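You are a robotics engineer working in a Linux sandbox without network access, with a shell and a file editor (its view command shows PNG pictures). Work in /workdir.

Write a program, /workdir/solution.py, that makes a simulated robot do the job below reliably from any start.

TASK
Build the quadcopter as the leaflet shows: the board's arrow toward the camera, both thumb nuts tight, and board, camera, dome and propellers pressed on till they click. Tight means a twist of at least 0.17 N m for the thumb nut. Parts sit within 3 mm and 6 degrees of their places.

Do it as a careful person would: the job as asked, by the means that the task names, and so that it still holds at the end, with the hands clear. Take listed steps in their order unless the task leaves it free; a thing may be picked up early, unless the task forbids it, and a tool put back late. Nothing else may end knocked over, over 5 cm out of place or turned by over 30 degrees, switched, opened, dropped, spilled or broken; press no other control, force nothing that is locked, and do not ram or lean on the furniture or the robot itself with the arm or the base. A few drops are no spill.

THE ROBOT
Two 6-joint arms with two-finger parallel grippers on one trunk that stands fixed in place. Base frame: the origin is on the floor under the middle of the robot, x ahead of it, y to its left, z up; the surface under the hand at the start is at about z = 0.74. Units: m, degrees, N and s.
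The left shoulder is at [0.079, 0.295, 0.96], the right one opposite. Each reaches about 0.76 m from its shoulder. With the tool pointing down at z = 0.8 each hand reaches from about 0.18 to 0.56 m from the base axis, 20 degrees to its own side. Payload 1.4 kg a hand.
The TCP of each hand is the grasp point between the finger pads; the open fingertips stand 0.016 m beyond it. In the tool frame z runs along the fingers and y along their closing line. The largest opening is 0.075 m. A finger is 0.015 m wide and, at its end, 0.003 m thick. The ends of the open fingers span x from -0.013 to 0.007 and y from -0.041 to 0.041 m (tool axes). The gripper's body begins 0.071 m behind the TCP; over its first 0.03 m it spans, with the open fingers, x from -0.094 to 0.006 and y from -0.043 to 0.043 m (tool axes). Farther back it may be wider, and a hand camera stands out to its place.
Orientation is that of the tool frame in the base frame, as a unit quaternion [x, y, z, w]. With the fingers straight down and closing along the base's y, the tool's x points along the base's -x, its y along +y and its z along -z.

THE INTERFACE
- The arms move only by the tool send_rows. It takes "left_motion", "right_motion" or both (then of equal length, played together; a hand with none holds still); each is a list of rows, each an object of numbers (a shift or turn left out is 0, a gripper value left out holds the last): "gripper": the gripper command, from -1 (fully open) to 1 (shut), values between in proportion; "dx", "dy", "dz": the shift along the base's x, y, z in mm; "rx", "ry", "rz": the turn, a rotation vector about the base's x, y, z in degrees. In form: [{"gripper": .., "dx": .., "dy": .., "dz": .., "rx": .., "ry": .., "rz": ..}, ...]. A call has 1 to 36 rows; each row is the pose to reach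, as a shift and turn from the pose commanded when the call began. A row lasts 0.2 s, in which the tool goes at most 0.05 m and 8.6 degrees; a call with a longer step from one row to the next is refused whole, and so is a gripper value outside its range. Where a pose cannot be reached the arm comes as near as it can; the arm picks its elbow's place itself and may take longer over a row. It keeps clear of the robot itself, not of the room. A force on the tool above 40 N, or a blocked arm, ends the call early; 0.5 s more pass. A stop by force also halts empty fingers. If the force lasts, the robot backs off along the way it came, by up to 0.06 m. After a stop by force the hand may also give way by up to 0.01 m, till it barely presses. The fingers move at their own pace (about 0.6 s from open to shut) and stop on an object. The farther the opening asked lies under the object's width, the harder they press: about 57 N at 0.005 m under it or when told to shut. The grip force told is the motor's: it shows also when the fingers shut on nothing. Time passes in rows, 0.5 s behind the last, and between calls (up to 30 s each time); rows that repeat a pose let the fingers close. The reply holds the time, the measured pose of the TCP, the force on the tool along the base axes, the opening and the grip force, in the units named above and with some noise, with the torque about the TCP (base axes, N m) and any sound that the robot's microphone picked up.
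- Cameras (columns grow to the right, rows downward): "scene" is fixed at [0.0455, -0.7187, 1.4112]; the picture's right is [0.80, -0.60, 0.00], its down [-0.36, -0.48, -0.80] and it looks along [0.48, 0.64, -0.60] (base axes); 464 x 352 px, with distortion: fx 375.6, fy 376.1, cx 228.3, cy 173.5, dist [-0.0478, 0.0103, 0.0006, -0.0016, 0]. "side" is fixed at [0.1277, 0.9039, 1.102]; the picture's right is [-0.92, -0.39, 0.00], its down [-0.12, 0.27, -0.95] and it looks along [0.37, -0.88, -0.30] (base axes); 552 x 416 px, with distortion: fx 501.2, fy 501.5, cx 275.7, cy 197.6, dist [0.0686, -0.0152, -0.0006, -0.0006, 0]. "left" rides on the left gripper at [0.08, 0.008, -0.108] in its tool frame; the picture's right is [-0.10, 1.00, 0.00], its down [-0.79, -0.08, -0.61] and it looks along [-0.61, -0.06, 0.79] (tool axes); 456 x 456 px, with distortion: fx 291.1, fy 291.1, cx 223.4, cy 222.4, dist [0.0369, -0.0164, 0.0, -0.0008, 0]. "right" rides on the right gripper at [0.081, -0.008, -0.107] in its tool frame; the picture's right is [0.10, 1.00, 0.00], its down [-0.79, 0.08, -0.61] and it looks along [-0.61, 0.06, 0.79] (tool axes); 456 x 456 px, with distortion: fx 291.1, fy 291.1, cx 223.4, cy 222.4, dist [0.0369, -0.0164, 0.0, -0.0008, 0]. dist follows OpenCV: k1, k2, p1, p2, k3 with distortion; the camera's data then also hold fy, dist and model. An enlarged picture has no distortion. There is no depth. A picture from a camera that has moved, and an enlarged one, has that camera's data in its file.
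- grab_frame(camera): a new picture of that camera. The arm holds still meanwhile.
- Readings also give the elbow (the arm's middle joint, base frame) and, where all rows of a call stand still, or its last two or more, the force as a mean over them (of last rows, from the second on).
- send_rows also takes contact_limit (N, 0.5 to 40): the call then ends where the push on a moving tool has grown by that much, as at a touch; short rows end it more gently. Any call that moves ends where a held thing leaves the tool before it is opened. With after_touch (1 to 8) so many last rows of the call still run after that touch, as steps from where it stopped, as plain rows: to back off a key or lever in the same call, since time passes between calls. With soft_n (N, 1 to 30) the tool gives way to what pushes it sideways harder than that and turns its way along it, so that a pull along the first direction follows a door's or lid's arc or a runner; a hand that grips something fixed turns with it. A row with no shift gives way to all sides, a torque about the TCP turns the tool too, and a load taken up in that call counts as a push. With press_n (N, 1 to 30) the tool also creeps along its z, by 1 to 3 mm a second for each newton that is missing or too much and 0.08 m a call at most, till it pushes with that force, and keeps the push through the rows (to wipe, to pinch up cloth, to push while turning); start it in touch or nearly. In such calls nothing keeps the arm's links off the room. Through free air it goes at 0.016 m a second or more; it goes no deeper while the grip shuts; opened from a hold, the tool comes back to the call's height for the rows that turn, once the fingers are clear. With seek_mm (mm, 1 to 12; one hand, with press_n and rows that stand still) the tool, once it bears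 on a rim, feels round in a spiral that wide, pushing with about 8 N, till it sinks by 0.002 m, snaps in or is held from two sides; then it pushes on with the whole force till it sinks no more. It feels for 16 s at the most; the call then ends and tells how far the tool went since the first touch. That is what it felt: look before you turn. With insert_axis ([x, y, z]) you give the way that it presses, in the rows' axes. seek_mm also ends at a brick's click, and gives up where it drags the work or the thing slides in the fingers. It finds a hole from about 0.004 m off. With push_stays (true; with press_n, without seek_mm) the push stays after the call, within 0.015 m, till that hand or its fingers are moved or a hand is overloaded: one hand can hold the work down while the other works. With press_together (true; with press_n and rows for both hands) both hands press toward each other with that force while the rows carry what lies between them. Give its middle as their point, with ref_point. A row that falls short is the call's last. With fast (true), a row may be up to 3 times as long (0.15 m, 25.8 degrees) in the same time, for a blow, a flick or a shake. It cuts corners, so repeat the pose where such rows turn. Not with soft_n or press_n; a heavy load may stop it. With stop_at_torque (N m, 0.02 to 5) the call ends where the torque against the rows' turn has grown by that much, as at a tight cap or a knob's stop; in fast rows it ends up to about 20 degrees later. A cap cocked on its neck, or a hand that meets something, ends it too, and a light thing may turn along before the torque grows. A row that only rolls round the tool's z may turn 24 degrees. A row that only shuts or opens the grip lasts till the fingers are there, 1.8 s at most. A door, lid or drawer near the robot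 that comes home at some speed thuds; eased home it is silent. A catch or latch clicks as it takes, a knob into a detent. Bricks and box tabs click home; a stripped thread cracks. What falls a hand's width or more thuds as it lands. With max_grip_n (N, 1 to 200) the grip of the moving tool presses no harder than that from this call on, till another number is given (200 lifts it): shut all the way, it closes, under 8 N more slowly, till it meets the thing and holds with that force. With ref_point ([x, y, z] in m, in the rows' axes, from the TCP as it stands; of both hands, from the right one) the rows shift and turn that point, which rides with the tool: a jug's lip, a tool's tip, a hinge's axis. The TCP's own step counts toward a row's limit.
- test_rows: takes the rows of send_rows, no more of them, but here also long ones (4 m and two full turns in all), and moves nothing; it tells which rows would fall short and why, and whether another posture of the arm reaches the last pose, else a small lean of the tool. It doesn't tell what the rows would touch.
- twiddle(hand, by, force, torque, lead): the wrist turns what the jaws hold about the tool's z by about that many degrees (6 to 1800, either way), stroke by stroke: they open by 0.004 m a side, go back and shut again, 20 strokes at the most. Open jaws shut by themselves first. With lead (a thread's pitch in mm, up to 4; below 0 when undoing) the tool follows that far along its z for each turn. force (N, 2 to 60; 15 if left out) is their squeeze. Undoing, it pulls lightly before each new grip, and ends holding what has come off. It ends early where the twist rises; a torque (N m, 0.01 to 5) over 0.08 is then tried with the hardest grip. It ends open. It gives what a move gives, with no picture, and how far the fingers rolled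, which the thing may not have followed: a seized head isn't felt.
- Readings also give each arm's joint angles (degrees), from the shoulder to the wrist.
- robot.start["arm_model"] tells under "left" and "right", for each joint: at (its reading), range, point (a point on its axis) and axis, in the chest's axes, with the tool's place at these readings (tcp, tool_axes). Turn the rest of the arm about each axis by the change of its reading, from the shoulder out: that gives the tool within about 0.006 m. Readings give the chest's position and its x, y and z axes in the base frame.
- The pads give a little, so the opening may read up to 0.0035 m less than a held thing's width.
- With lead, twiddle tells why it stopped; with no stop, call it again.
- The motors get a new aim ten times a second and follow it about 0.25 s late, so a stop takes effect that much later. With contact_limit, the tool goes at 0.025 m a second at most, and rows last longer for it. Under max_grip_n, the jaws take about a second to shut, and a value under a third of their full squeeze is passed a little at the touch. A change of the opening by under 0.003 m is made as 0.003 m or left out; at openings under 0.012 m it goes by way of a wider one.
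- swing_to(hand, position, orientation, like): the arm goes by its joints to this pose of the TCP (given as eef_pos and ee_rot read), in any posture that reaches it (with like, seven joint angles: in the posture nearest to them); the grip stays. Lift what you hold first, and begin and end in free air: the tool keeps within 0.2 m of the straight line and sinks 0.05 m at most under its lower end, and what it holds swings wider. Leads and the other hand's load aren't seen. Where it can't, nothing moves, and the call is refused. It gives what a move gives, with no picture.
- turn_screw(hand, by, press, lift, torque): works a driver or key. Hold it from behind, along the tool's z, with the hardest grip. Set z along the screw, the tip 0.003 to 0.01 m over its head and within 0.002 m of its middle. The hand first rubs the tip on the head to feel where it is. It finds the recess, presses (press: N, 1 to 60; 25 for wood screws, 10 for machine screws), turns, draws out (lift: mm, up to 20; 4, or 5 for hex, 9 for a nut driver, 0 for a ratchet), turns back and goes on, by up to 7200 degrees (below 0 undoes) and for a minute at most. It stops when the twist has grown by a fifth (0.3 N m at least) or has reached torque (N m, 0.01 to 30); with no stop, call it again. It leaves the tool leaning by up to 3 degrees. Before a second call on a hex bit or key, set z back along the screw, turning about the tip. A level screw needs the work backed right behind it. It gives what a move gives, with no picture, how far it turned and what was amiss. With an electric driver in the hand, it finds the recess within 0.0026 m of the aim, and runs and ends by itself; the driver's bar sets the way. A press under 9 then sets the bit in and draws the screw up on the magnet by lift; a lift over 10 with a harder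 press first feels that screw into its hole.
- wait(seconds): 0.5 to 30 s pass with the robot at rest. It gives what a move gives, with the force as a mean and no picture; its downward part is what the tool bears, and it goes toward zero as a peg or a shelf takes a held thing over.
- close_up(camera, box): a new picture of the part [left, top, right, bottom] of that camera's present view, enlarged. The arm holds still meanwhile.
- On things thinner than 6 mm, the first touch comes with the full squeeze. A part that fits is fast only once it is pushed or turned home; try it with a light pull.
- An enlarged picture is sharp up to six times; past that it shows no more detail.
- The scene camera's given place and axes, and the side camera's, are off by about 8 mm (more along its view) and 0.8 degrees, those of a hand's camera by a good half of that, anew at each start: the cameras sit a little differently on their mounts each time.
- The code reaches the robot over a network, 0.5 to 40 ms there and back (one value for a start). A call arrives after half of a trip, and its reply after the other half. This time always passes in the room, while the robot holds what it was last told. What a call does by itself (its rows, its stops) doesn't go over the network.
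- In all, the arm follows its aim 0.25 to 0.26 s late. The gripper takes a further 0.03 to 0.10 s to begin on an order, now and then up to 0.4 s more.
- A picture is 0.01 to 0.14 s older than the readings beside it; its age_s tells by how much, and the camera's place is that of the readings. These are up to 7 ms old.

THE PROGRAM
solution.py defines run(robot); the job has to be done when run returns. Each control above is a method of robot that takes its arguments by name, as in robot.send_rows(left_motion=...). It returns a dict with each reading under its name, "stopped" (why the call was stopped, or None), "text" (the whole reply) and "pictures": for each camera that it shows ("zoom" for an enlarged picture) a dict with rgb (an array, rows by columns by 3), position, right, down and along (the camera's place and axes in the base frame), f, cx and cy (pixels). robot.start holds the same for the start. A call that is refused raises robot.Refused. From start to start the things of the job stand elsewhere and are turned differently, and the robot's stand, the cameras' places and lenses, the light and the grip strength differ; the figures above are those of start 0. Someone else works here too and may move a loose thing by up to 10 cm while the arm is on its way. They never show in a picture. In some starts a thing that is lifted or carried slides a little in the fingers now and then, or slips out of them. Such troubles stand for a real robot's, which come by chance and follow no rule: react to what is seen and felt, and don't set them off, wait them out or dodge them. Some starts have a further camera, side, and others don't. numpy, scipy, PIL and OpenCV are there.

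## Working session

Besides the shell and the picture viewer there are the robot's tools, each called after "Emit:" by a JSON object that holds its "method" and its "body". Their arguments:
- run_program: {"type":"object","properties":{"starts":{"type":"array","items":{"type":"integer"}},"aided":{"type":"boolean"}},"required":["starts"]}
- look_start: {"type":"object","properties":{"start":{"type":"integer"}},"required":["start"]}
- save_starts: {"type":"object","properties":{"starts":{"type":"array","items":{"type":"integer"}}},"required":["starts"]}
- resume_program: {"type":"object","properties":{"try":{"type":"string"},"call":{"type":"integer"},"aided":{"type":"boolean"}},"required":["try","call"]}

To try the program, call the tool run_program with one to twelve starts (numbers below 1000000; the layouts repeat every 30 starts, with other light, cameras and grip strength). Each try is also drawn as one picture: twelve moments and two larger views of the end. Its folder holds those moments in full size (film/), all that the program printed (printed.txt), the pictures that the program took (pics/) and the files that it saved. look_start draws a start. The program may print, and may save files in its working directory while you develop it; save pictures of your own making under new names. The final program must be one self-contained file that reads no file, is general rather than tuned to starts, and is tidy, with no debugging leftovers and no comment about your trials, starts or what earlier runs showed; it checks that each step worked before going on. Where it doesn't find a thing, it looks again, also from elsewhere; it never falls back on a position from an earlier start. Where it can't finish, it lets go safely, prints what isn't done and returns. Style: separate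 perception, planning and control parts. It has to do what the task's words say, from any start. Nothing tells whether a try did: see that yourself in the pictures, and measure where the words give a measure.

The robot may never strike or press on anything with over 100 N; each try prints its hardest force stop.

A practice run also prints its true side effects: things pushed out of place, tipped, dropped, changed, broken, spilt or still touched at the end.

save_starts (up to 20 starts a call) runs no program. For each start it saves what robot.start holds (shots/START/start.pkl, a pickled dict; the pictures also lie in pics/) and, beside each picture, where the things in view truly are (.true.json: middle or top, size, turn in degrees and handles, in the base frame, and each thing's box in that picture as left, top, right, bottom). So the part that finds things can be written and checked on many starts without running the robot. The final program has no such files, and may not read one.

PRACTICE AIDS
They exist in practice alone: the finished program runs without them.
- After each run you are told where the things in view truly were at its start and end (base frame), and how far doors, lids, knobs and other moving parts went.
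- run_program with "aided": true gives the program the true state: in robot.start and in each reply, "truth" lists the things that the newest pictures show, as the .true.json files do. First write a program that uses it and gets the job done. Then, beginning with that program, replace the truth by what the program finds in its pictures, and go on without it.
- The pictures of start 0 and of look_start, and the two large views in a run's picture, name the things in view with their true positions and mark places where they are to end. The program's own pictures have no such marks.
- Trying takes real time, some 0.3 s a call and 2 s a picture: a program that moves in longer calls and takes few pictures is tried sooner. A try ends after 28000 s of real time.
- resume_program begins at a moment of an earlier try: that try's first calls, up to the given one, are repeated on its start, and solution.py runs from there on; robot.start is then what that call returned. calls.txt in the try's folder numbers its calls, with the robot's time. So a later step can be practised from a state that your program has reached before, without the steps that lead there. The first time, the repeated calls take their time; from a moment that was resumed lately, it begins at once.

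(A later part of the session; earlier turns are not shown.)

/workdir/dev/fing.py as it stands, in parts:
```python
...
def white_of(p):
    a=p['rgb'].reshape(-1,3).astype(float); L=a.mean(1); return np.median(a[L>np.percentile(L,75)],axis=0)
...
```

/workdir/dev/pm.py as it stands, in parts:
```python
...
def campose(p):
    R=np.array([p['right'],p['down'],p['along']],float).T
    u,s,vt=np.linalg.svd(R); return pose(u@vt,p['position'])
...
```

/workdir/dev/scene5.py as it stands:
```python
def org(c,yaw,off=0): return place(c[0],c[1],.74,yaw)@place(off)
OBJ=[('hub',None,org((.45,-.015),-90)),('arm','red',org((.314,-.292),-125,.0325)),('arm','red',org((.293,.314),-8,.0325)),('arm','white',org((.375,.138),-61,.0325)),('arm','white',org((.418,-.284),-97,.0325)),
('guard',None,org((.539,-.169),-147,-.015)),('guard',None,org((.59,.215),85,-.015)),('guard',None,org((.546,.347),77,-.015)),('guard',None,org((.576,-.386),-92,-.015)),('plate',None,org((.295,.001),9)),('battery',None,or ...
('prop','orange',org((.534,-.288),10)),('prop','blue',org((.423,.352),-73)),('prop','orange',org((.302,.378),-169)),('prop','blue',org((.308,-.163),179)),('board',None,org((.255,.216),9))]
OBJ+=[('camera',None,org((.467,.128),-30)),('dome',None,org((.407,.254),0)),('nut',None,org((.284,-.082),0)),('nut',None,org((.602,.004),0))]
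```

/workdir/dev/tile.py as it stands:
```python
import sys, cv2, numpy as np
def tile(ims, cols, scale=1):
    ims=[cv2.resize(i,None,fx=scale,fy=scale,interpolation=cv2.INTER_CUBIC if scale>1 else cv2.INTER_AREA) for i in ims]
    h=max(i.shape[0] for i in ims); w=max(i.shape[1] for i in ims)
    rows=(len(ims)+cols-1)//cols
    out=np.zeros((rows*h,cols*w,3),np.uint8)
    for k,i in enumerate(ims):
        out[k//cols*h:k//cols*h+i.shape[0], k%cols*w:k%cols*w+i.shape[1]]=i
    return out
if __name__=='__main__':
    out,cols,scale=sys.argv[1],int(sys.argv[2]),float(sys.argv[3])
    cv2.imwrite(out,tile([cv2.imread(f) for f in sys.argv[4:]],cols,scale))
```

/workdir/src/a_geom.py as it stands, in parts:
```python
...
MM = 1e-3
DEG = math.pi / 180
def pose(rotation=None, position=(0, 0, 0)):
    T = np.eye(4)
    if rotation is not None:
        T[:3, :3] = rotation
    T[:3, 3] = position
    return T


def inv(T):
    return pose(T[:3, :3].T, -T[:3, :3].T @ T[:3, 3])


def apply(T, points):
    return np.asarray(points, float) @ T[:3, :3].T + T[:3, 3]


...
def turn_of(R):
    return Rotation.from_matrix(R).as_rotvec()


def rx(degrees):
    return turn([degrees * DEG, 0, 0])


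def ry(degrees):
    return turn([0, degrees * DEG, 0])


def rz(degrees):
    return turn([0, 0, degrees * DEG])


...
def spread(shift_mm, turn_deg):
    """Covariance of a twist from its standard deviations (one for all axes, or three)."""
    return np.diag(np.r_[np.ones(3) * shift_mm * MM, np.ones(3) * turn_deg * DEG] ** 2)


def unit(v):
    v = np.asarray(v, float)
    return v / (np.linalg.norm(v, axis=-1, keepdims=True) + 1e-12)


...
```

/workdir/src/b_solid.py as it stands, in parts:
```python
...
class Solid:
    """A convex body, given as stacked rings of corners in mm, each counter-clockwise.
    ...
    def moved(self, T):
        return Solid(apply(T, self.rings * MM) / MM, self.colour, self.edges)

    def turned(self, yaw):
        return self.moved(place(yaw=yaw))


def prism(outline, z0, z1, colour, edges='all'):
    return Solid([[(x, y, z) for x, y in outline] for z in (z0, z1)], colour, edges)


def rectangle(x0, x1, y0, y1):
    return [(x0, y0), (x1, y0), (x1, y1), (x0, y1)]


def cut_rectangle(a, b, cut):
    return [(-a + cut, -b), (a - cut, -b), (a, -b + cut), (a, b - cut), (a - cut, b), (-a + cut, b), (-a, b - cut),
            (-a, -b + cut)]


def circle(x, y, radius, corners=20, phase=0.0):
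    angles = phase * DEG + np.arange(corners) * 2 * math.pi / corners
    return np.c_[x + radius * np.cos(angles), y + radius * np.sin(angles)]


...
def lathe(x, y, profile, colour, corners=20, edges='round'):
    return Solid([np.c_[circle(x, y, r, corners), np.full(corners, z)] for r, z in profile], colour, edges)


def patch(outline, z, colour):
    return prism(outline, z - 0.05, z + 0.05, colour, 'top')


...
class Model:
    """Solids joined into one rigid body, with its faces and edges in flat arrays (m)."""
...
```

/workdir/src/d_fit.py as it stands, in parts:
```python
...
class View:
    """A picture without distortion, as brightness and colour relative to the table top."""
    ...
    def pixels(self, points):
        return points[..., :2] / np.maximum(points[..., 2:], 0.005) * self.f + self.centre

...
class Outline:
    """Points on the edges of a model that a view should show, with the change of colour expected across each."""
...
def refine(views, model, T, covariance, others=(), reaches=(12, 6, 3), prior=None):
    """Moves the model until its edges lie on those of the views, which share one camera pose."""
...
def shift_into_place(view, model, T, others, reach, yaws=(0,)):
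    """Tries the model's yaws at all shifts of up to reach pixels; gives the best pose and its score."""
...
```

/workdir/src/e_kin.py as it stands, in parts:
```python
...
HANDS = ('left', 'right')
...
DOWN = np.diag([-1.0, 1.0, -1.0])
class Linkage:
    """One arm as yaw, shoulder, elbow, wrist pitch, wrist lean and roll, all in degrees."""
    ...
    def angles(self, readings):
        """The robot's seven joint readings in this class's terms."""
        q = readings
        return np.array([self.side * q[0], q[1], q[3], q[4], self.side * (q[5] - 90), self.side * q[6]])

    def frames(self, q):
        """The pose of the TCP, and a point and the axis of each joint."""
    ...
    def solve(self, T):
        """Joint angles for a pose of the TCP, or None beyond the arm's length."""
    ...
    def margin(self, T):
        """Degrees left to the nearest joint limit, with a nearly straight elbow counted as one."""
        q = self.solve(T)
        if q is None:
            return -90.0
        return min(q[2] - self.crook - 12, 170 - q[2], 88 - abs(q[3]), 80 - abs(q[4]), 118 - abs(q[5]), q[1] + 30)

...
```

```bash
cd /workdir && cat > dev/fr.py <<'EOF'
import sys,pickle
for f in('a_geom','e_kin'): exec(open(f'/workdir/src/{f}.py').read())
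np.set_printoptions(linewidth=220,suppress=True,precision=2,floatmode='fixed',sign=' ')
s=int(sys.argv[1]); st=pickle.load(open(f'/workdir/shots/{s}/start.pkl','rb')); log=pickle.load(open(f'/workdir/runs/009_start{s}/log.pkl','rb'))
L={h:Linkage(st['arm_model'][h],np.array(st['chest position'])) for h in HANDS}
def tool(r,h): return pose(Rotation.from_quat(r[h+'_ee_rot']).as_matrix(),r[h+'_eef_pos'])
def est(r,h):
    q=L[h].angles(r[h+'_joint angles']); T=tool(r,h); F,J=L[h].frames(q)
    Jm=np.array([np.r_[np.cross(a,F[:3,3]-p),a] for p,a in J]).T*DEG
    w=1/np.array([.1*MM]*3+[.04*DEG]*3); e=np.r_[T[:3,3]-F[:3,3],turn_of(T[:3,:3]@F[:3,:3].T)]
    A=Jm*w[:,None]; return q+np.linalg.solve(A.T@A+np.eye(6)/.03**2,A.T@(e*w))
p=None
for e in log:
    print(e['n'],(e['q']['left']-p if p is not None else np.zeros(6)).round(1).tolist(),*[est(e['r'],h)-e['q'][h] for h in HANDS],round(e['r']['t'],1)); p=e['q']['left']
EOF
python3 dev/fr.py 5
```

```text
1 [0.0, 0.0, 0.0, 0.0, 0.0, 0.0] [ 0.02 -0.26 -0.03  0.02  0.11  0.00] [-0.18 -0.06  0.18 -0.18 -0.27  0.01] 2.7
1 [0.1, 0.1, 0.1, 0.1, 0.1, 0.1] [-0.08 -0.12 -0.14  0.21  0.02 -0.03] [-0.07 -0.08  0.11  0.01 -0.00  0.12] 3.4
1 [0.1, 0.1, 0.1, 0.1, 0.1, 0.1] [-0.10 -0.24 -0.05 -0.06 -0.09 -0.11] [-0.09 -0.23  0.28 -0.29 -0.09  0.00] 4.1
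1 [0.1, 0.1, 0.1, 0.1, 0.1, 0.1] [-0.08 -0.34  0.16 -0.13  0.04 -0.14] [-0.20 -0.24  0.08 -0.10 -0.23 -0.10] 4.8
1 [0.1, 0.1, 0.1, 0.1, 0.1, 0.1] [-0.16 -0.17  0.08 -0.01 -0.12 -0.18] [-0.12 -0.30  0.10 -0.19 -0.02 -0.00] 5.5
1 [0.1, 0.1, 0.1, 0.1, 0.1, 0.1] [-0.21 -0.29  0.13 -0.24 -0.21 -0.27] [-0.21 -0.41  0.09 -0.38 -0.18 -0.10] 6.3
1 [0.1, 0.1, 0.1, 0.1, 0.1, 0.1] [-0.18 -0.10  0.03  0.08 -0.13 -0.26] [-0.17  0.02 -0.17  0.05 -0.19 -0.13] 7.0
1 [0.1, 0.1, 0.1, 0.1, 0.1, 0.1] [-0.19 -0.25 -0.01 -0.17 -0.19 -0.37] [-0.07 -0.12 -0.20  0.01 -0.02 -0.02] 7.7
1 [0.1, 0.1, 0.1, 0.1, 0.1, 0.1] [-0.20 -0.28  0.15  0.09 -0.22 -0.38] [-0.19 -0.22 -0.22 -0.10 -0.18 -0.19] 8.4
1 [0.1, 0.1, 0.1, 0.1, 0.1, 0.1] [ 0.00 -0.37  0.08 -0.19 -0.08 -0.21] [-0.20  0.15 -0.43  0.32 -0.29 -0.20] 9.1
1 [-0.1, -0.1, -0.1, -0.1, -0.1, -0.1] [-0.23 -0.15  0.16 -0.13 -0.08 -0.17] [-0.17  0.18 -0.02 -0.18 -0.23 -0.12] 9.8
1 [-0.1, -0.1, -0.1, -0.1, -0.1, -0.1] [-0.12  0.01  0.06  0.20  0.10 -0.06] [-0.08  0.33 -0.01  0.04 -0.13 -0.03] 10.5
1 [-0.1, -0.1, -0.1, -0.1, -0.1, -0.1] [ 0.14  0.14  0.07  0.20 -0.02 -0.06] [-0.07  0.43 -0.08  0.20  0.01  0.08] 11.2
1 [-0.1, -0.1, -0.1, -0.1, -0.1, -0.1] [ 0.21  0.13  0.26 -0.10  0.09  0.03] [-0.03  0.36 -0.08 -0.14  0.09  0.20] 12.0
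1 [-0.1, -0.1, -0.1, -0.1, -0.1, -0.1] [ 0.22  0.25  0.19  0.01  0.20  0.14] [ 0.10  0.49 -0.02  0.06  0.18  0.31] 12.7
1 [-0.1, -0.1, -0.1, -0.1, -0.1, -0.1] [ 0.24  0.32  0.23  0.08  0.22  0.21] [ 0.20  0.20  0.01 -0.17  0.33  0.41] 13.4
1 [-0.1, -0.1, -0.1, -0.1, -0.1, -0.1] [ 0.07  0.05  0.28 -0.20  0.13  0.08] [ 0.02  0.28  0.08 -0.00 -0.00  0.33] 14.1
1 [-0.1, -0.1, -0.1, -0.1, -0.1, -0.1] [ 0.15  0.22  0.34 -0.01  0.30  0.18] [ 0.26  0.38 -0.20  0.22  0.22  0.22] 14.9
1 [-0.1, -0.1, -0.1, -0.1, -0.1, -0.1] [ 0.19 -0.01  0.25 -0.30  0.27  0.29] [ 0.27  0.46 -0.11  0.23  0.33  0.18] 15.6
1 [-0.1, -0.1, -0.1, -0.1, -0.1, -0.1] [ 0.19  0.15  0.27 -0.07  0.40  0.30] [ 0.15  0.31  0.12 -0.05 -0.02  0.12] 16.3
1 [-0.1, -0.1, -0.1, -0.1, -0.1, -0.1] [ 0.03  0.12  0.25 -0.02  0.01  0.28] [ 0.19  0.46  0.07  0.10  0.11  0.19] 17.0
1 [-0.1, -0.1, -0.1, -0.1, -0.1, -0.1] [ 0.18  0.23  0.05  0.07  0.20  0.40] [ 0.19  0.38  0.27 -0.21  0.20  0.23] 17.9
1 [0.0, 0.0, 0.0, 0.0, 0.0, 0.0] [ 0.15  0.23  0.05  0.07  0.19  0.39] [ 0.18  0.31  0.31 -0.28  0.16  0.23] 18.7
1 [0.0, 0.0, 0.0, 0.0, 0.0, 0.0] [ 0.15  0.23  0.05  0.07  0.19  0.39] [ 0.18  0.31  0.31 -0.28  0.16  0.23] 19.4
1 [0.0, 0.0, 0.0, 0.0, 0.0, 0.0] [ 0.15  0.23  0.05  0.07  0.19  0.39] [ 0.18  0.31  0.31 -0.28  0.16  0.23] 20.1
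1 [0.0, 0.0, 0.0, 0.0, 0.0, 0.0] [ 0.15  0.23  0.05  0.07  0.19  0.39] [ 0.18  0.30  0.31 -0.28  0.16  0.23] 20.8
1 [0.3, 0.3, 0.3, -0.3, -0.3, -0.3] [-0.07 -0.07  0.04 -0.10  0.18  0.33] [-0.03  0.00 -0.01  0.09  0.23  0.24] 21.5
1 [-0.3, -0.3, -0.3, 0.3, 0.3, 0.3] [ 0.08  0.20  0.06  0.01  0.03  0.08] [ 0.17  0.18  0.39 -0.28  0.00 -0.10] 22.2
1 [0.3, 0.3, 0.3, 0.3, 0.3, 0.3] [ 0.10 -0.10  0.18 -0.29 -0.20 -0.18] [-0.14 -0.07  0.14 -0.27 -0.09  0.03] 22.9
1 [0.3, 0.3, -0.3, 0.3, 0.3, -0.3] [-0.17 -0.38  0.45 -0.32 -0.37 -0.08] [-0.04 -0.21  0.20 -0.29 -0.01  0.30] 23.6
1 [-0.3, 0.3, 0.3, -0.3, 0.3, 0.3] [ 0.05 -0.15  0.18 -0.02 -0.21 -0.02] [ 0.16 -0.34 -0.02 -0.09  0.04  0.02] 24.4
1 [0.3, -0.3, -0.3, 0.3, -0.3, 0.3] [-0.15  0.16 -0.01 -0.01  0.02 -0.29] [-0.00 -0.10  0.31 -0.38  0.24 -0.22] 25.1
1 [-0.6, -0.6, -0.6, -0.6, -0.6, -0.6] [ 0.21  0.41  0.43  0.01  0.39  0.09] [ 0.14  0.56 -0.42  0.40  0.09  0.01] 25.8
1 [-0.6, -0.6, -0.6, 0.6, 0.6, 0.6] [ 0.23  0.42  0.25 -0.11 -0.14 -0.23] [ 0.06  0.49  0.18 -0.19 -0.18 -0.27] 26.5
1 [-0.6, 0.6, 0.6, -0.6, -0.6, 0.6] [-0.01 -0.14  0.10 -0.12 -0.07 -0.37] [-0.05 -0.11 -0.01  0.01  0.01 -0.21] 27.2
1 [0.6, 0.6, -0.6, 0.6, 0.6, 0.6] [-0.24 -0.28  0.24 -0.20 -0.03 -0.21] [-0.39 -0.40  0.28 -0.14 -0.18 -0.09] 27.9
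1 [0.6, 0.6, 0.6, -0.6, 0.6, -0.6] [-0.15 -0.40 -0.03  0.02 -0.19  0.29] [-0.09 -0.32  0.02 -0.09 -0.24  0.21] 28.6
1 [0.6, 0.6, 0.6, 0.6, -0.6, -0.6] [-0.19 -0.38 -0.01 -0.27  0.09  0.33] [-0.19 -0.28 -0.43  0.06  0.01  0.19] 29.4
1 [-1.0, -1.0, 1.0, 1.0, -1.0, 1.0] [ 0.13  0.44 -0.23 -0.11  0.29 -0.18] [ 0.32  0.58 -0.37 -0.05  0.30 -0.18] 30.1
1 [1.0, -1.0, 1.0, 1.0, -1.0, -1.0] [-0.39  0.44 -0.13  0.10  0.22  0.21] [-0.13  0.35 -0.30 -0.25  0.47  0.29] 30.8
1 [1.0, 1.0, 1.0, -1.0, 1.0, -1.0] [-0.09 -0.25 -0.31  0.21 -0.09  0.53] [-0.11 -0.47 -0.16  0.23 -0.09  0.22] 31.5
1 [-1.0, 1.0, -1.0, -1.0, 1.0, 1.0] [-0.02 -0.35  0.56 -0.00 -0.32 -0.36] [ 0.19 -0.55  0.65 -0.01 -0.28  0.02] 32.2
1 [-1.0, -1.0, -1.0, 1.0, -1.0, 1.0] [ 0.40  0.52  0.27 -0.19  0.33 -0.11] [ 0.20  0.39  0.32 -0.15  0.13 -0.29] 33.1
1 [-1.0, -1.0, 1.0, 1.0, -1.0, -1.0] [ 0.19  0.23 -0.16 -0.34  0.40  0.30] [ 0.02  0.25 -0.11 -0.49 -0.01  0.20] 33.8
1 [2.0, -2.0, 2.0, -2.0, 2.0, -2.0] [-0.17  0.32 -0.25  0.19 -0.21  0.30] [-0.08  0.59 -0.43  0.47 -0.25  0.28] 34.5
1 [2.0, 2.0, 2.0, -2.0, 2.0, -2.0] [-0.16 -0.09 -0.51  0.40 -0.32  0.44] [-0.08 -0.52 -0.04  0.08 -0.22  0.31] 35.2
1 [2.0, -2.0, 2.0, -2.0, 2.0, -2.0] [-0.16  0.45 -0.15  0.20 -0.30  0.50] [-0.14  0.68 -0.43  0.49 -0.45  0.40] 36.0
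1 [2.0, 2.0, 2.0, -2.0, 2.0, 2.0] [-0.36 -0.37 -0.14  0.09 -0.39 -0.28] [-0.06 -0.34 -0.32  0.34 -0.27  0.09] 36.7
1 [2.0, -2.0, 2.0, 2.0, -2.0, -2.0] [-0.11  0.24 -0.17 -0.22  0.04  0.21] [-0.17  0.21  0.21 -0.51 -0.02  0.01] 37.4
1 [2.0, -2.0, 2.0, 2.0, 2.0, 2.0] [-0.09  0.61 -0.63  0.10 -0.29 -0.21] [-0.18  0.26 -0.11 -0.38 -0.21 -0.42] 38.1
4 [-1.0, -1.0, -1.0, 1.0, -1.0, -1.0] [ 0.38  0.54  0.10 -0.18  0.32  0.31] [ 0.24  0.25  0.21 -0.25  0.34  0.07] 39.4
4 [-1.0, -1.0, 1.0, 1.0, -1.0, 1.0] [ 0.30  0.25  0.09 -0.47  0.31 -0.10] [ 0.18  0.39 -0.19 -0.18  0.28 -0.21] 40.7
4 [1.0, 1.0, -1.0, -1.0, 1.0, 1.0] [-0.19  0.00  0.04  0.30 -0.36 -0.32] [-0.19 -0.10  0.02  0.42 -0.29 -0.30] 42.0
4 [-1.0, -1.0, -1.0, 1.0, -1.0, 1.0] [ 0.35  0.34 -0.12 -0.01  0.30 -0.09] [ 0.32  0.57  0.28 -0.30  0.31 -0.32] 43.5
4 [-1.0, -1.0, -1.0, 1.0, 1.0, 1.0] [ 0.09  0.47  0.18 -0.01 -0.41 -0.27] [ 0.09  0.69 -0.01  0.02 -0.29 -0.29] 44.8
4 [1.0, 1.0, -1.0, -1.0, -1.0, 1.0] [-0.22 -0.05 -0.02  0.29  0.20 -0.27] [-0.01 -0.30  0.21  0.30  0.31 -0.20] 46.1
4 [2.0, 2.0, 2.0, 2.0, 2.0, -2.0] [-0.20 -0.17 -0.26 -0.02 -0.32  0.32] [-0.10 -0.54  0.15 -0.42 -0.29 -0.01] 47.4
4 [-2.0, 2.0, -2.0, 2.0, 2.0, 2.0] [ 0.22 -0.40  0.44 -0.41 -0.07 -0.21] [ 0.21 -0.33  0.28 -0.22 -0.49 -0.25] 48.7
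4 [-2.0, -2.0, 2.0, 2.0, -2.0, 2.0] [ 0.14  0.17  0.19 -0.40  0.22 -0.21] [ 0.20  0.08  0.32 -0.55  0.30 -0.16] 50.1
4 [-2.0, 2.0, -2.0, -2.0, -2.0, -2.0] [ 0.27 -0.26  0.19  0.29  0.18  0.22] [ 0.21 -0.14  0.09  0.10  0.30  0.13] 51.4
4 [2.0, 2.0, -2.0, 2.0, 2.0, -2.0] [-0.28 -0.14  0.18 -0.20 -0.41  0.25] [-0.20 -0.57  0.48 -0.37 -0.32  0.22] 52.7
4 [-2.0, 2.0, 2.0, -2.0, -2.0, 2.0] [ 0.10 -0.29 -0.16  0.12  0.11 -0.50] [ 0.08 -0.35  0.04  0.08  0.13 -0.09] 54.0
0 [0.0, 0.0, 0.0, 0.0, 0.0, 0.0] [ 0.11 -0.30 -0.03  0.10  0.16 -0.48] [ 0.09 -0.31  0.09  0.10  0.18 -0.08] 57.6
```

```bash
cd /workdir && cat >> dev/fr.py <<'EOF'
print()
U=np.array([MM]*3+[DEG]*3)
for e in log[:40]:
    print(*[np.r_[tool(e['r'],h)[:3,3]-e['cmd'][h][:3,3],turn_of(tool(e['r'],h)[:3,:3]@e['cmd'][h][:3,:3].T)]/U for h in HANDS])
# backlash model residual
for h in HANDS:
    Q=np.array([est(e['r'],h) for e in log]); C=np.array([e['q'][h] for e in log])
    d=[]
    for j in range(6):
        best=min((np.std(Q[1:,j]-np.clip(Q[:-1,j],C[1:,j]-b,C[1:,j]+b)),b) for b in np.arange(0,.7,.02)); d.append(best)
    d=np.array(d); print(h,d.T)
    P=np.clip(Q[:-1],C[1:]-d[:,1],C[1:]+d[:,1]); E=np.array([(L[h].frames(a)[0]-L[h].frames(b)[0])[:3,3] for a,b in zip(Q[1:],P)])/MM
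    print(E.std(0),E.mean(0)); print(np.corrcoef((Q[1:]-P).T))
EOF
python3 dev/fr.py 5 | tail -n +66;  python3 dev/fr.py 7 | tail -n 18
```

```text
[-0.22 -0.62  1.40 -0.03 -0.05  0.03] [-0.33 -0.46  0.16 -0.04  0.08 -0.20]
[ 0.68 -0.78  1.30 -0.06 -0.36  0.03] [ 0.31 -0.33  0.38  0.14 -0.18 -0.10]
[-0.02 -0.84  1.18 -0.16 -0.23  0.15] [ 0.55 -0.70  1.19  0.37 -0.18 -0.10]
[-0.42 -0.49  0.55  0.10 -0.14  0.03] [ 1.00 -0.56  1.49  0.16 -0.31 -0.10]
[ 0.38 -1.04  0.82  0.08 -0.46  0.02] [ 2.04 -0.52  2.09  0.35 -0.57 -0.10]
[-0.51 -0.59  0.48  0.17 -0.06  0.02] [ 0.78 -0.58  0.48  0.18  0.03  0.00]
[ 0.90 -1.13  1.23  0.04 -0.39  0.15] [ 1.23 -0.13  1.46  0.15 -0.28  0.00]
[-0.88 -0.47  0.98  0.27 -0.08  0.14] [ 2.07 -0.38  2.04  0.30 -0.43 -0.00]
[ 0.93 -0.31  1.52 -0.08 -0.46  0.26] [ 0.82 -0.52  0.81  0.25  0.20 -0.02]
[-0.58 -1.07  0.08  0.03 -0.13 -0.10] [ 0.77 -0.38 -1.26  0.27  0.15 -0.01]
[-1.50 -0.53  0.03  0.03  0.30 -0.09] [-0.57 -0.43 -2.04  0.08  0.41 -0.01]
[-0.81  1.31 -0.82  0.21  0.41  0.15] [-0.92 -0.78 -2.42 -0.19  0.52 -0.11]
[-0.62  1.36 -1.58  0.06  0.35  0.16] [ 0.44 -0.22 -2.11 -0.09  0.15 -0.21]
[-1.02  1.31 -1.95 -0.02  0.54  0.05] [-1.00  0.14 -3.11 -0.27  0.40 -0.21]
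[-1.42  1.56 -2.32  0.02  0.74  0.03] [ 0.15  0.80 -1.41 -0.38 -0.03 -0.20]
[-0.72  0.22 -1.30 -0.04  0.22  0.03] [-0.89  0.17 -2.12 -0.12  0.35 -0.35]
[-1.92  0.88 -2.20 -0.04  0.65  0.04] [-0.83  1.14 -1.54 -0.35  0.36  0.02]
[-0.01  0.44 -0.79 -0.20  0.00 -0.08] [-1.26  0.62 -2.37 -0.50  0.51  0.13]
[-1.40  0.70 -1.50 -0.19  0.43 -0.08] [-1.10  1.00 -2.50 -0.12  0.44  0.02]
[-1.29  0.87 -1.51  0.14  0.34 -0.19] [-1.63  0.68 -3.24 -0.27  0.59  0.02]
[-0.57  0.94 -1.34 -0.02  0.38 -0.19] [-1.07  0.67 -3.58 -0.32  0.41 -0.09]
[-0.67  0.94 -1.34 -0.02  0.38 -0.19] [-0.97  0.77 -3.38 -0.18  0.33 -0.09]
[-0.67  0.94 -1.34 -0.02  0.38 -0.19] [-0.97  0.77 -3.38 -0.18  0.33 -0.09]
[-0.67  0.94 -1.34 -0.02  0.38 -0.19] [-0.97  0.77 -3.38 -0.18  0.33 -0.09]
[-0.67  0.94 -1.34 -0.02  0.38 -0.19] [-0.97  0.77 -3.28 -0.18  0.33 -0.09]
[-0.07 -0.76  0.35 -0.15  0.04 -0.43] [-0.14 -0.75  0.09 -0.28 -0.01 -0.33]
[-0.47  0.54 -1.24  0.11  0.29  0.04] [-1.07  0.77 -2.78 -0.08  0.36  0.27]
[ 0.79  0.84 -0.29  0.09 -0.30  0.28] [ 0.74 -0.58 -0.27  0.15 -0.15 -0.20]
[-0.58  0.29  0.16  0.19 -0.35 -0.10] [ 0.52  0.08  0.46  0.13 -0.22 -0.33]
[-0.24  1.10  0.00  0.23 -0.07  0.14] [ 0.69  1.23  2.30  0.03 -0.44  0.13]
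[-0.42 -0.95 -0.84 -0.02  0.19  0.15] [ 0.56 -0.82 -0.64 -0.23 -0.20  0.27]
[-2.52  1.24 -3.56  0.08  1.03  0.14] [-0.64  0.70 -1.90 -0.23  0.47  0.13]
[-0.32  1.90 -3.40  0.44  0.46  0.55] [-0.62  0.54 -4.09  0.00  0.56  0.28]
[ 0.25 -0.18  0.25 -0.06 -0.16  0.34] [ 0.38 -0.62  0.81  0.03 -0.06  0.16]
[-0.63 -1.30  0.62 -0.00 -0.17  0.01] [ 0.39 -2.27  1.44  0.23 -0.26 -0.30]
[ 0.29 -0.28  2.38 -0.01 -0.43 -0.38] [ 0.48  0.40  1.97  0.41 -0.35 -0.31]
[ 0.91 -1.63  2.09 -0.32 -0.53 -0.55] [ 2.57 -0.51  3.33  0.14 -0.63 -0.35]
[ 1.11 -0.67 -1.59 -0.21  0.22  0.32] [ 0.78  1.46 -2.46 -0.33  0.09  0.51]
[-1.52 -2.31 -1.65 -0.06  0.54 -0.57] [ 2.43 -1.44 -1.27 -0.32 -0.25 -0.36]
left [[ 0.11  0.12  0.16  0.16  0.11  0.10]
 [ 0.18  0.30  0.16  0.12  0.24  0.28]]
[ 0.77  0.54  0.60] [-0.20  0.13 -0.34]
[[ 1.00  0.07 -0.08 -0.05  0.39  0.31]
 [ 0.07  1.00 -0.49  0.70 -0.02  0.22]
 [-0.08 -0.49  1.00 -0.63  0.08 -0.30]
 [-0.05  0.70 -0.63  1.00 -0.03  0.13]
 [ 0.39 -0.02  0.08 -0.03  1.00  0.35]
 [ 0.31  0.22 -0.30  0.13  0.35  1.00]]
right [[ 0.08  0.14  0.19  0.19  0.12  0.11]
 [ 0.16  0.38  0.18  0.18  0.20  0.20]]
[ 0.70  0.49  0.64] [-0.05  0.09 -0.29]
[[ 1.00  0.02 -0.04  0.07  0.47  0.08]
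 [ 0.02  1.00 -0.67  0.74 -0.04  0.02]
 [-0.04 -0.67  1.00 -0.72 -0.04 -0.02]
 [ 0.07  0.74 -0.72  1.00 -0.02  0.15]
 [ 0.47 -0.04 -0.04 -0.02  1.00  0.23]
 [ 0.08  0.02 -0.02  0.15  0.23  1.00]]
left [[ 0.10  0.18  0.22  0.21  0.11  0.12]
 [ 0.12  0.30  0.10  0.14  0.18  0.20]]
[ 0.77  0.58  0.63] [-0.02 -0.01 -0.37]
[[ 1.00 -0.24  0.15 -0.23  0.42  0.51]
 [-0.24  1.00 -0.73  0.71 -0.12 -0.07]
 [ 0.15 -0.73  1.00 -0.73 -0.08 -0.11]
 [-0.23  0.71 -0.73  1.00 -0.09  0.03]
 [ 0.42 -0.12 -0.08 -0.09  1.00  0.43]
 [ 0.51 -0.07 -0.11  0.03  0.43  1.00]]
right [[ 0.10  0.14  0.26  0.19  0.10  0.11]
 [ 0.12  0.36  0.12  0.16  0.20  0.22]]
[ 0.89  0.69  0.82] [-0.25 -0.10 -0.12]
[[ 1.00 -0.10  0.14 -0.11  0.20  0.27]
 [-0.10  1.00 -0.60  0.64  0.02 -0.02]
 [ 0.14 -0.60  1.00 -0.72 -0.03  0.09]
 [-0.11  0.64 -0.72  1.00  0.00 -0.09]
 [ 0.20  0.02 -0.03  0.00  1.00  0.24]
 [ 0.27 -0.02  0.09 -0.09  0.24  1.00]]
```

```bash
cd /workdir
cat > src/c_parts.py <<'EOF'
# ======================================================================================
# Perception: the kit and the gripper (mm; each part stands on z = 0)
# ======================================================================================

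DECK, BEAM, PLATE, MOTOR, MAST = 10.0, 23.5, 27.5, 43.0, 60.0
STUD, REACH, MAST_AT, SOCKET_AT = 52.0, 118.0, 58.0, -56.3
ARM_COLOURS = {45: 'white', 135: 'white', 225: 'red', 315: 'red'}
PROP_COLOURS = {45: 'blue', 135: 'orange', 225: 'blue', 315: 'orange'}


def bevelled(a, b, z0, z1, cut, colour, edges):
    rings = ((cut, z0), (0, z0 + cut), (0, z1 - cut), (cut, z1))
    return Solid([[(x, y, z) for x, y in cut_rectangle(a - d, b - d, 0.02 if d else cut)] for d, z in rings],
                 colour, edges)


def pin(x, y, radius, z0, z1, colour):
    return lathe(x, y, [(radius, z0), (radius, z1 - 1.5), (radius - 1, z1)], colour, 12, 'outline')


def tab(x0, x1, y0, y1):
    rings = ((0, DECK), (0, DECK + 3.2), (0.7, DECK + 3.9))
    return Solid([[(x, y, z) for x, y in rectangle(x0 + d, x1 - d, y0 + d, y1 - d)] for d, z in rings],
                 'black', 'outline')


def hub_solids(colour):
    solids = [prism(cut_rectangle(68, 68, 39.8), 5, DECK, colour), prism(circle(0, 0, 55, 8), 0, 5, 'black', 'none'),
              tab(-7.5, 7.5, -47.1, -45), patch([(-7.1, -27), (0, -40.2), (7.1, -27)], DECK, 'yellow'),
              lathe(0, MAST_AT, [(5.9, DECK), (5.9, MAST - 0.8), (5.1, MAST)], 'black', 16, 'outline'),
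              pin(0, MAST_AT, 3, MAST, 67, 'steel')]
    for yaw, mark in ARM_COLOURS.items():
        seat = [patch(rectangle(33, 66, -8, 8), DECK, mark), pin(39, 0, 2.45, DECK, 21, 'steel'),
                pin(59, 0, 2.45, DECK, 21, 'steel')]
        solids += [solid.turned(yaw) for solid in seat] + [tab(19, 21.2, -7.5, 7.5).turned(yaw - 45)]
    for side in (-1, 1):
        solids += [lathe(side * STUD, 0, [(5.35, DECK), (5.35, BEAM)], 'brass', 6, 'all'),
                   pin(side * STUD, 0, 2.9, BEAM, 41.8, 'steel'),
                   patch(rectangle(side * 15 - 2.5, side * 15 + 2.5, -15, 15), DECK, 'yellow'),
                   tab(side * 13.25 - 1, side * 13.25 + 1, -65.8, -47.2)]
    return solids


def arm_solids(colour):
    return [lathe(0, 0, [(20.35, 0), (20.35, BEAM)], colour, 24), box(-86, -15, -8, 8, DECK, BEAM, colour),
            box(-45.7, -15, -7.7, 7.7, 0, DECK, colour), pin(-28, 0, 1.95, BEAM, 31.8, colour),
            box(-51, -36, -2.8, 2.8, BEAM, 24.4, 'black', 'outline'), patch(rectangle(-51, -36, -0.8, 0.8), 24.4, 'yellow'),
            lathe(0, 0, [(13.9, BEAM), (13.9, 36.8)], 'black', 24),
            lathe(0, 0, [(13.95, 36.8), (13.95, 40.3), (12.1, MOTOR)], 'steel', 24), pin(0, 0, 2.5, MOTOR, 51, 'steel'),
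            *[patch(circle(x, 0, 3, 16), BEAM, 'hole') for x in (-79, -59)],
            *[patch(circle(x, y, 2.26, 6), MOTOR, 'orange') for x, y in circle(0, 0, 8.8, 6)]]


def guard_solids(colour):
    solids = (bow(0, 14.95, 19.6, 0, 360, 0, 11.9, colour, 20) + bow(-28, 2.6, 6.6, 0, 360, 0, 4.8, colour, 12)
              + bow(0, 56.1, 59.1, -70, 70, 21, 28, colour, 14) + [box(-23, -19, -3, 3, 0, 4.8, colour, 'outline')])
    for yaw in (-62, 0, 62):
        solids += [box(18.6, 58.9, -1.9, 1.9, 0, 3.4, colour).turned(yaw),
                   box(56.4, 58.9, -1.9, 1.9, 3.4, 21, colour).turned(yaw)]
    return solids


def plate_solids(colour):
    half = [box(42, 62, -11.9, 11.9, 0, 3.9, colour), patch(circle(STUD, 0, 3.7, 16), 3.9, 'steel'),
            box(19.4, 22.1, -40.8, 40.8, 4, 16.3, colour), box(-19.4, 19.4, 38.4, 40.8, 4, 16.3, colour)]
    return [prism(cut_rectangle(42, 44, 14), 0, 4, colour)] + half + [solid.turned(180) for solid in half]


def battery_solids(colour):
    return [bevelled(18.35, 37, 0, 30, 2.2, colour, 'outline'), patch(rectangle(-15.6, 15.6, -7.1, 7.1), 30, 'white')]


def board_solids(colour):
    return [box(-18, 18, -18, 18, 8, 10.6, colour), box(-4.6, 4.6, -4.6, 4.6, 10.6, 12, 'black'),
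            prism([(-7, -7), (0, -17), (7, -7)], 10.6, 12.3, 'yellow'),
            *[box(x - 2.75, x + 2.75, -17.8, 17.8, 0, 8, 'black') for x in (-15.2, 15.2)]]


def camera_solids(colour):
    lens = lathe(0, 0, [(7.05, 9), (7.05, 19.4), (6.4, 20)], 'black', 16).moved(pose(rx(90), (0, 0, 13 * MM)))
    return [bevelled(11, 9, 0, 24, 2, colour, 'all'), lens]


def nut_solids(colour):
    return [lathe(0, 0, [(7.45, 0), (7.45, 9)], colour), lathe(0, 0, [(12.3, 9), (12.3, 21)], colour, 24),
            patch(circle(0, 0, 4.5, 16), 21, 'black')]


def dome_solids(colour):
    return [lathe(0, 0, [(17.05, 0), (17.05, 12), (12.05, 16)], colour, 24)]


def prop_solids(colour):
    rings = [[(8.8 * math.sin(u) * math.cos(v), 1.1 * math.sin(u) * math.sin(v), 25.8 - 23.8 * math.cos(u))
              for v in np.arange(8) * math.pi / 4] for u in np.linspace(0.12, math.pi - 0.12, 9)]
    pitch = -18.8 if colour == 'blue' else 18.8
    blade = Solid(rings, colour, 'outline').moved(pose(rx(pitch) @ ry(90) @ rz(90), (0, 0, 4.9 * MM)))
    return [lathe(0, 0, [(7.5, 0), (7.5, 14), (4.5, 16)], colour), blade, blade.turned(180)]


def gripper_solids(opening):
    """The fingers at an opening (m), the body and the hand camera, in the tool frame."""
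    half, solids = opening / MM / 2, []
    # Height, front edge, back edge, inner face and outer face of a finger.
    levels = [(-54, 8.7, -86, 3.8, 22.4), (-45.1, 7.1, -61.7, 2.5, 21.1), (-28.9, 7.2, -42.4, 1.35, 14),
              (-5.9, 7.3, -22.8, 0, 5.3), (14.5, 7.2, -4.8, -0.45, 2.4), (16, 5.1, -3.3, 0.65, 1.6)]
    for side in (1, -1):
        rings = [[(x, y, z) for x, y in rectangle(back, front, *sorted((side * (half + inner), side * (half + outer))))]
                 for z, front, back, inner, outer in levels]
        solids += [Solid(rings[k:k + 2], 'gripper', 'outline') for k in range(len(rings) - 1)]
        solids.append(box(-94, 7, *sorted((side * (half + 3), side * (half + 23))), -62, -54, 'gripper', 'none'))
    return solids + [box(-40, 7, half - 35, half + 22, -64, -56, 'gripper', 'none'),
                     box(-94, 7, -43, 43, -101, -63, 'gripper', 'none')]
EOF
cat > dev/lib.py <<'EOF'
import sys,os,json,pickle,time,glob
sys.path.insert(0,'/workdir/dev')
for f in sorted(glob.glob('/workdir/src/*.py')): exec(compile(open(f).read(),f,'exec'))
from tile import tile
np.set_printoptions(linewidth=220,suppress=True,precision=2)
U=np.array([MM]*3+[DEG]*3)
def overlay(view,items,scale=2,flip=True):
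    im=np.clip(view.rgb*np.array([190,185,170]),0,255).astype(np.uint8)[:,:,::-1]
    im=cv2.resize(im,None,fx=scale,fy=scale,interpolation=cv2.INTER_CUBIC)
    for k,(m,T) in enumerate(items):
        o=Outline(view,m,T,[x for j,x in enumerate(items) if j!=k],spacing=5/scale)
        for q,s in zip(view.pixels(apply(T,o.points)),o.signed):
            x,y=((q+.5)*scale-.5).round().astype(int); im[y:y+1+(scale>1.4),x:x+1+(scale>1.4)]=(0,255,0) if s else (255,0,255)
    return im[::-1,::-1].copy() if flip else im
EOF
cat > dev/ov2.py <<'EOF'
import sys; sys.path.insert(0,'/workdir/dev')
import ba
from lib import *
log,X,O,OBJ,W=ba.log,ba.X,ba.O,ba.OBJ,ba.W
DEF=dict(hub='grey',guard='yellow',plate='black',battery='teal',board='green',camera='red',nut='purple',dome='white')
ms=[Model(globals()[k+'_solids'](c or DEF[k])) for k,c,T in OBJ]; ims=[]
for a in sys.argv[1:]:
    kind,ranks=a.split(':'); C=[]
    for i,(e,x) in enumerate(zip(log,X)):
        for z,p in enumerate(e['zooms']):
            for j,(k,c,_) in enumerate(OBJ):
                if k!=kind: continue
                T=x@O[j]; c=apply(T,ms[j].corners); px=c[:,:2]/c[:,2:]*p['f']+[p['cx'],p['cy']]
                ins=((px>0)&(px<456)).all(1).mean()
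                if ins>.25 and c[:,2].min()>0: C.append((-p['f']/T[2,3]*ins**.5*(1.2-abs(unit(T[:3,3])@T[:3,2])),i,z,j))
    C.sort()
    for r in map(int,ranks.split(',')):
        _,i,z,j=C[r]; v=View(log[i]['zooms'][z],W[log[i]['h']]); ims.append(overlay(v,[(ms[j],X[i]@O[j])],1.05))
cv2.imwrite('/workdir/v/a.png',tile(ims,4))
EOF
export OMP_NUM_THREADS=1 OPENBLAS_NUM_THREADS=1; python3 dev/ov2.py hub:0 arm:0,3 guard:0,2 plate:0 battery:0 board:0 camera:0 nut:0 dome:0 prop:0
```

```text
(no output)
```

View /workdir/v/a.png

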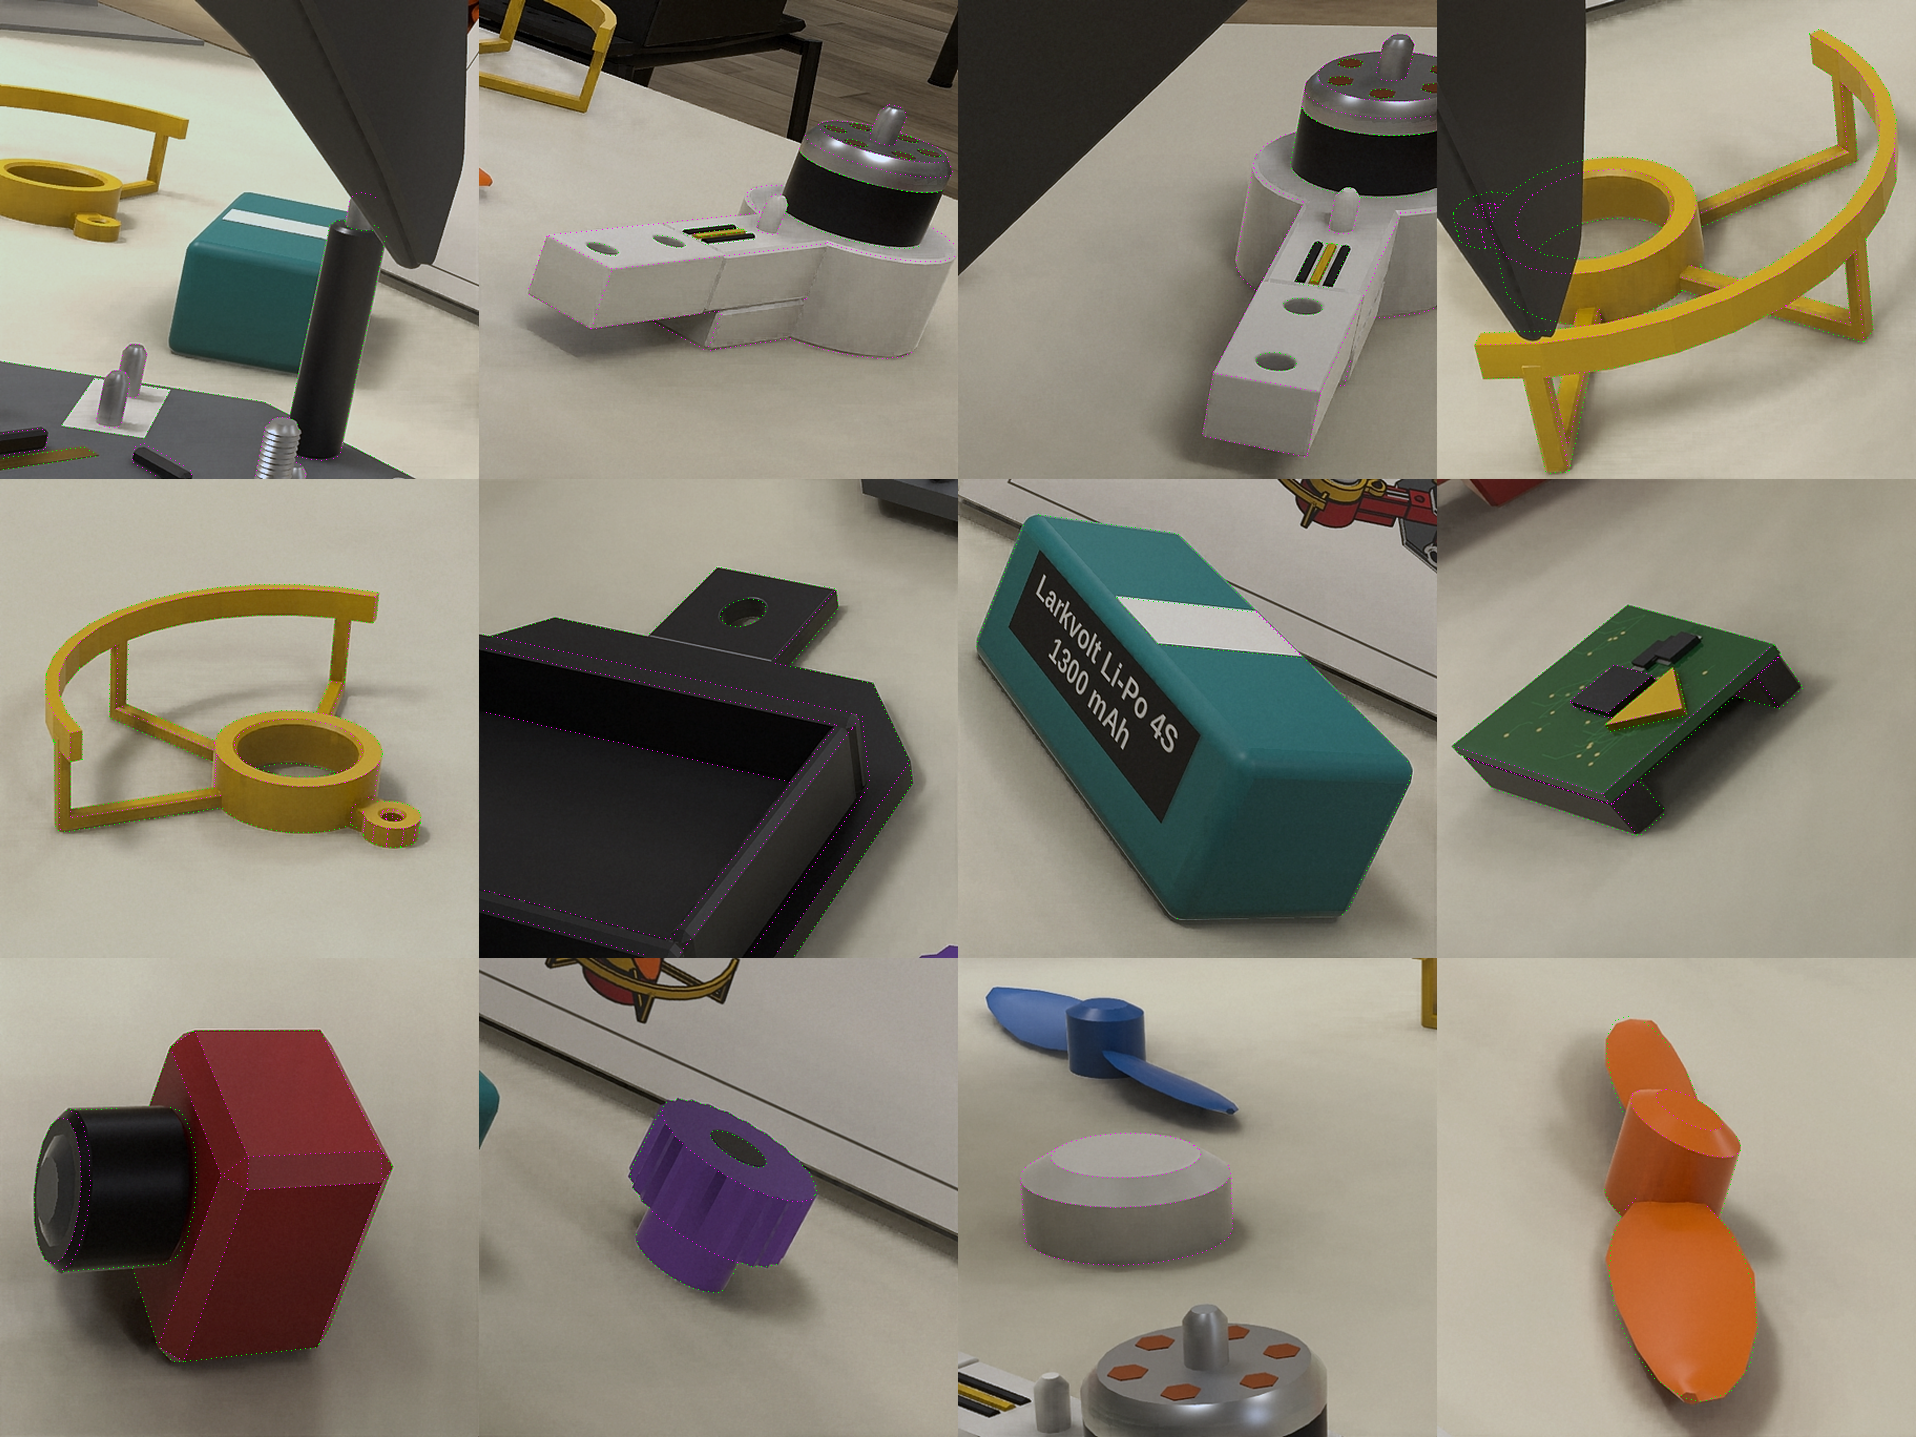

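```bash
cd /workdir && cat > dev/camsz.py <<'EOF'
import sys; sys.path.insert(0,'/workdir/dev')
from lib import *
from fing import campose,tool,white_of
log=pickle.load(open('/workdir/runs/007_start0/log.pkl','rb')); ims=[]
for e in [e for e in log if e['name']=='side'][:5]+[e for e in log if e['name']=='side'][7:8]:
    g=Model(gripper_solids(e['r']['left_width'])); T=inv(campose(e['full']))@tool(e['r'],'left'); v=View(e['zoom'],white_of(e['full']))
    T,_=shift_into_place(v,g,T,[],v.f*.04); T=refine([v],g,T,spread(10,2),reaches=(14,8,4)).T
    v=View(e['full'],white_of(e['full']))
    im=cv2.resize(np.clip((e['full']['rgb']/255.)**.6*255,0,255).astype(np.uint8)[:,:,::-1],None,fx=1.15,fy=1.15)
    for x in range(0,140,20):
        for z in range(-160,-40,20):
            p=v.pixels(apply(T,np.array([x,0,z])*MM))*1.15; cv2.circle(im,tuple(map(int,p)),2,(0,0,255) if (x,z)==(80,-100) else (0,255,0),-1)
    ims.append(im)
cv2.imwrite('/workdir/v/a.png',tile(ims,3))
L=Linkage(pickle.load(open('/workdir/shots/5/start.pkl','rb'))['arm_model']['left'],np.array([0,0,.96]))
print(vars(L))
for t in range(0,80,10):
    print(t,[max(r for r in np.arange(.3,.9,.002) if L.margin(pose(rz(0)@ry(-t)@DOWN,[.06+r,.3,z]))>0).round(3) for z in(.755,.82,.86)])
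EOF
python3 dev/camsz.py
```

```text
{'foot': array([0.06, 0.3 , 0.96]), 'inset': 0.019962464777677123, 'upper': 0.2640248851907714, 'fore': 0.25224989593654945, 'crook': 13.755102856621065, 'neck': 0.07398271959011515, 'wrist': array([-0.04, -0.  , -0.17]), 'side': np.float64(-1.0)}
0 [np.float64(0.488), np.float64(0.478), np.float64(0.468)]
10 [np.float64(0.53), np.float64(0.52), np.float64(0.51)]
20 [np.float64(0.572), np.float64(0.564), np.float64(0.554)]
30 [np.float64(0.614), np.float64(0.606), np.float64(0.598)]
40 [np.float64(0.654), np.float64(0.648), np.float64(0.64)]
50 [np.float64(0.688), np.float64(0.686), np.float64(0.68)]
60 [np.float64(0.716), np.float64(0.718), np.float64(0.716)]
70 [np.float64(0.736), np.float64(0.742), np.float64(0.742)]
```

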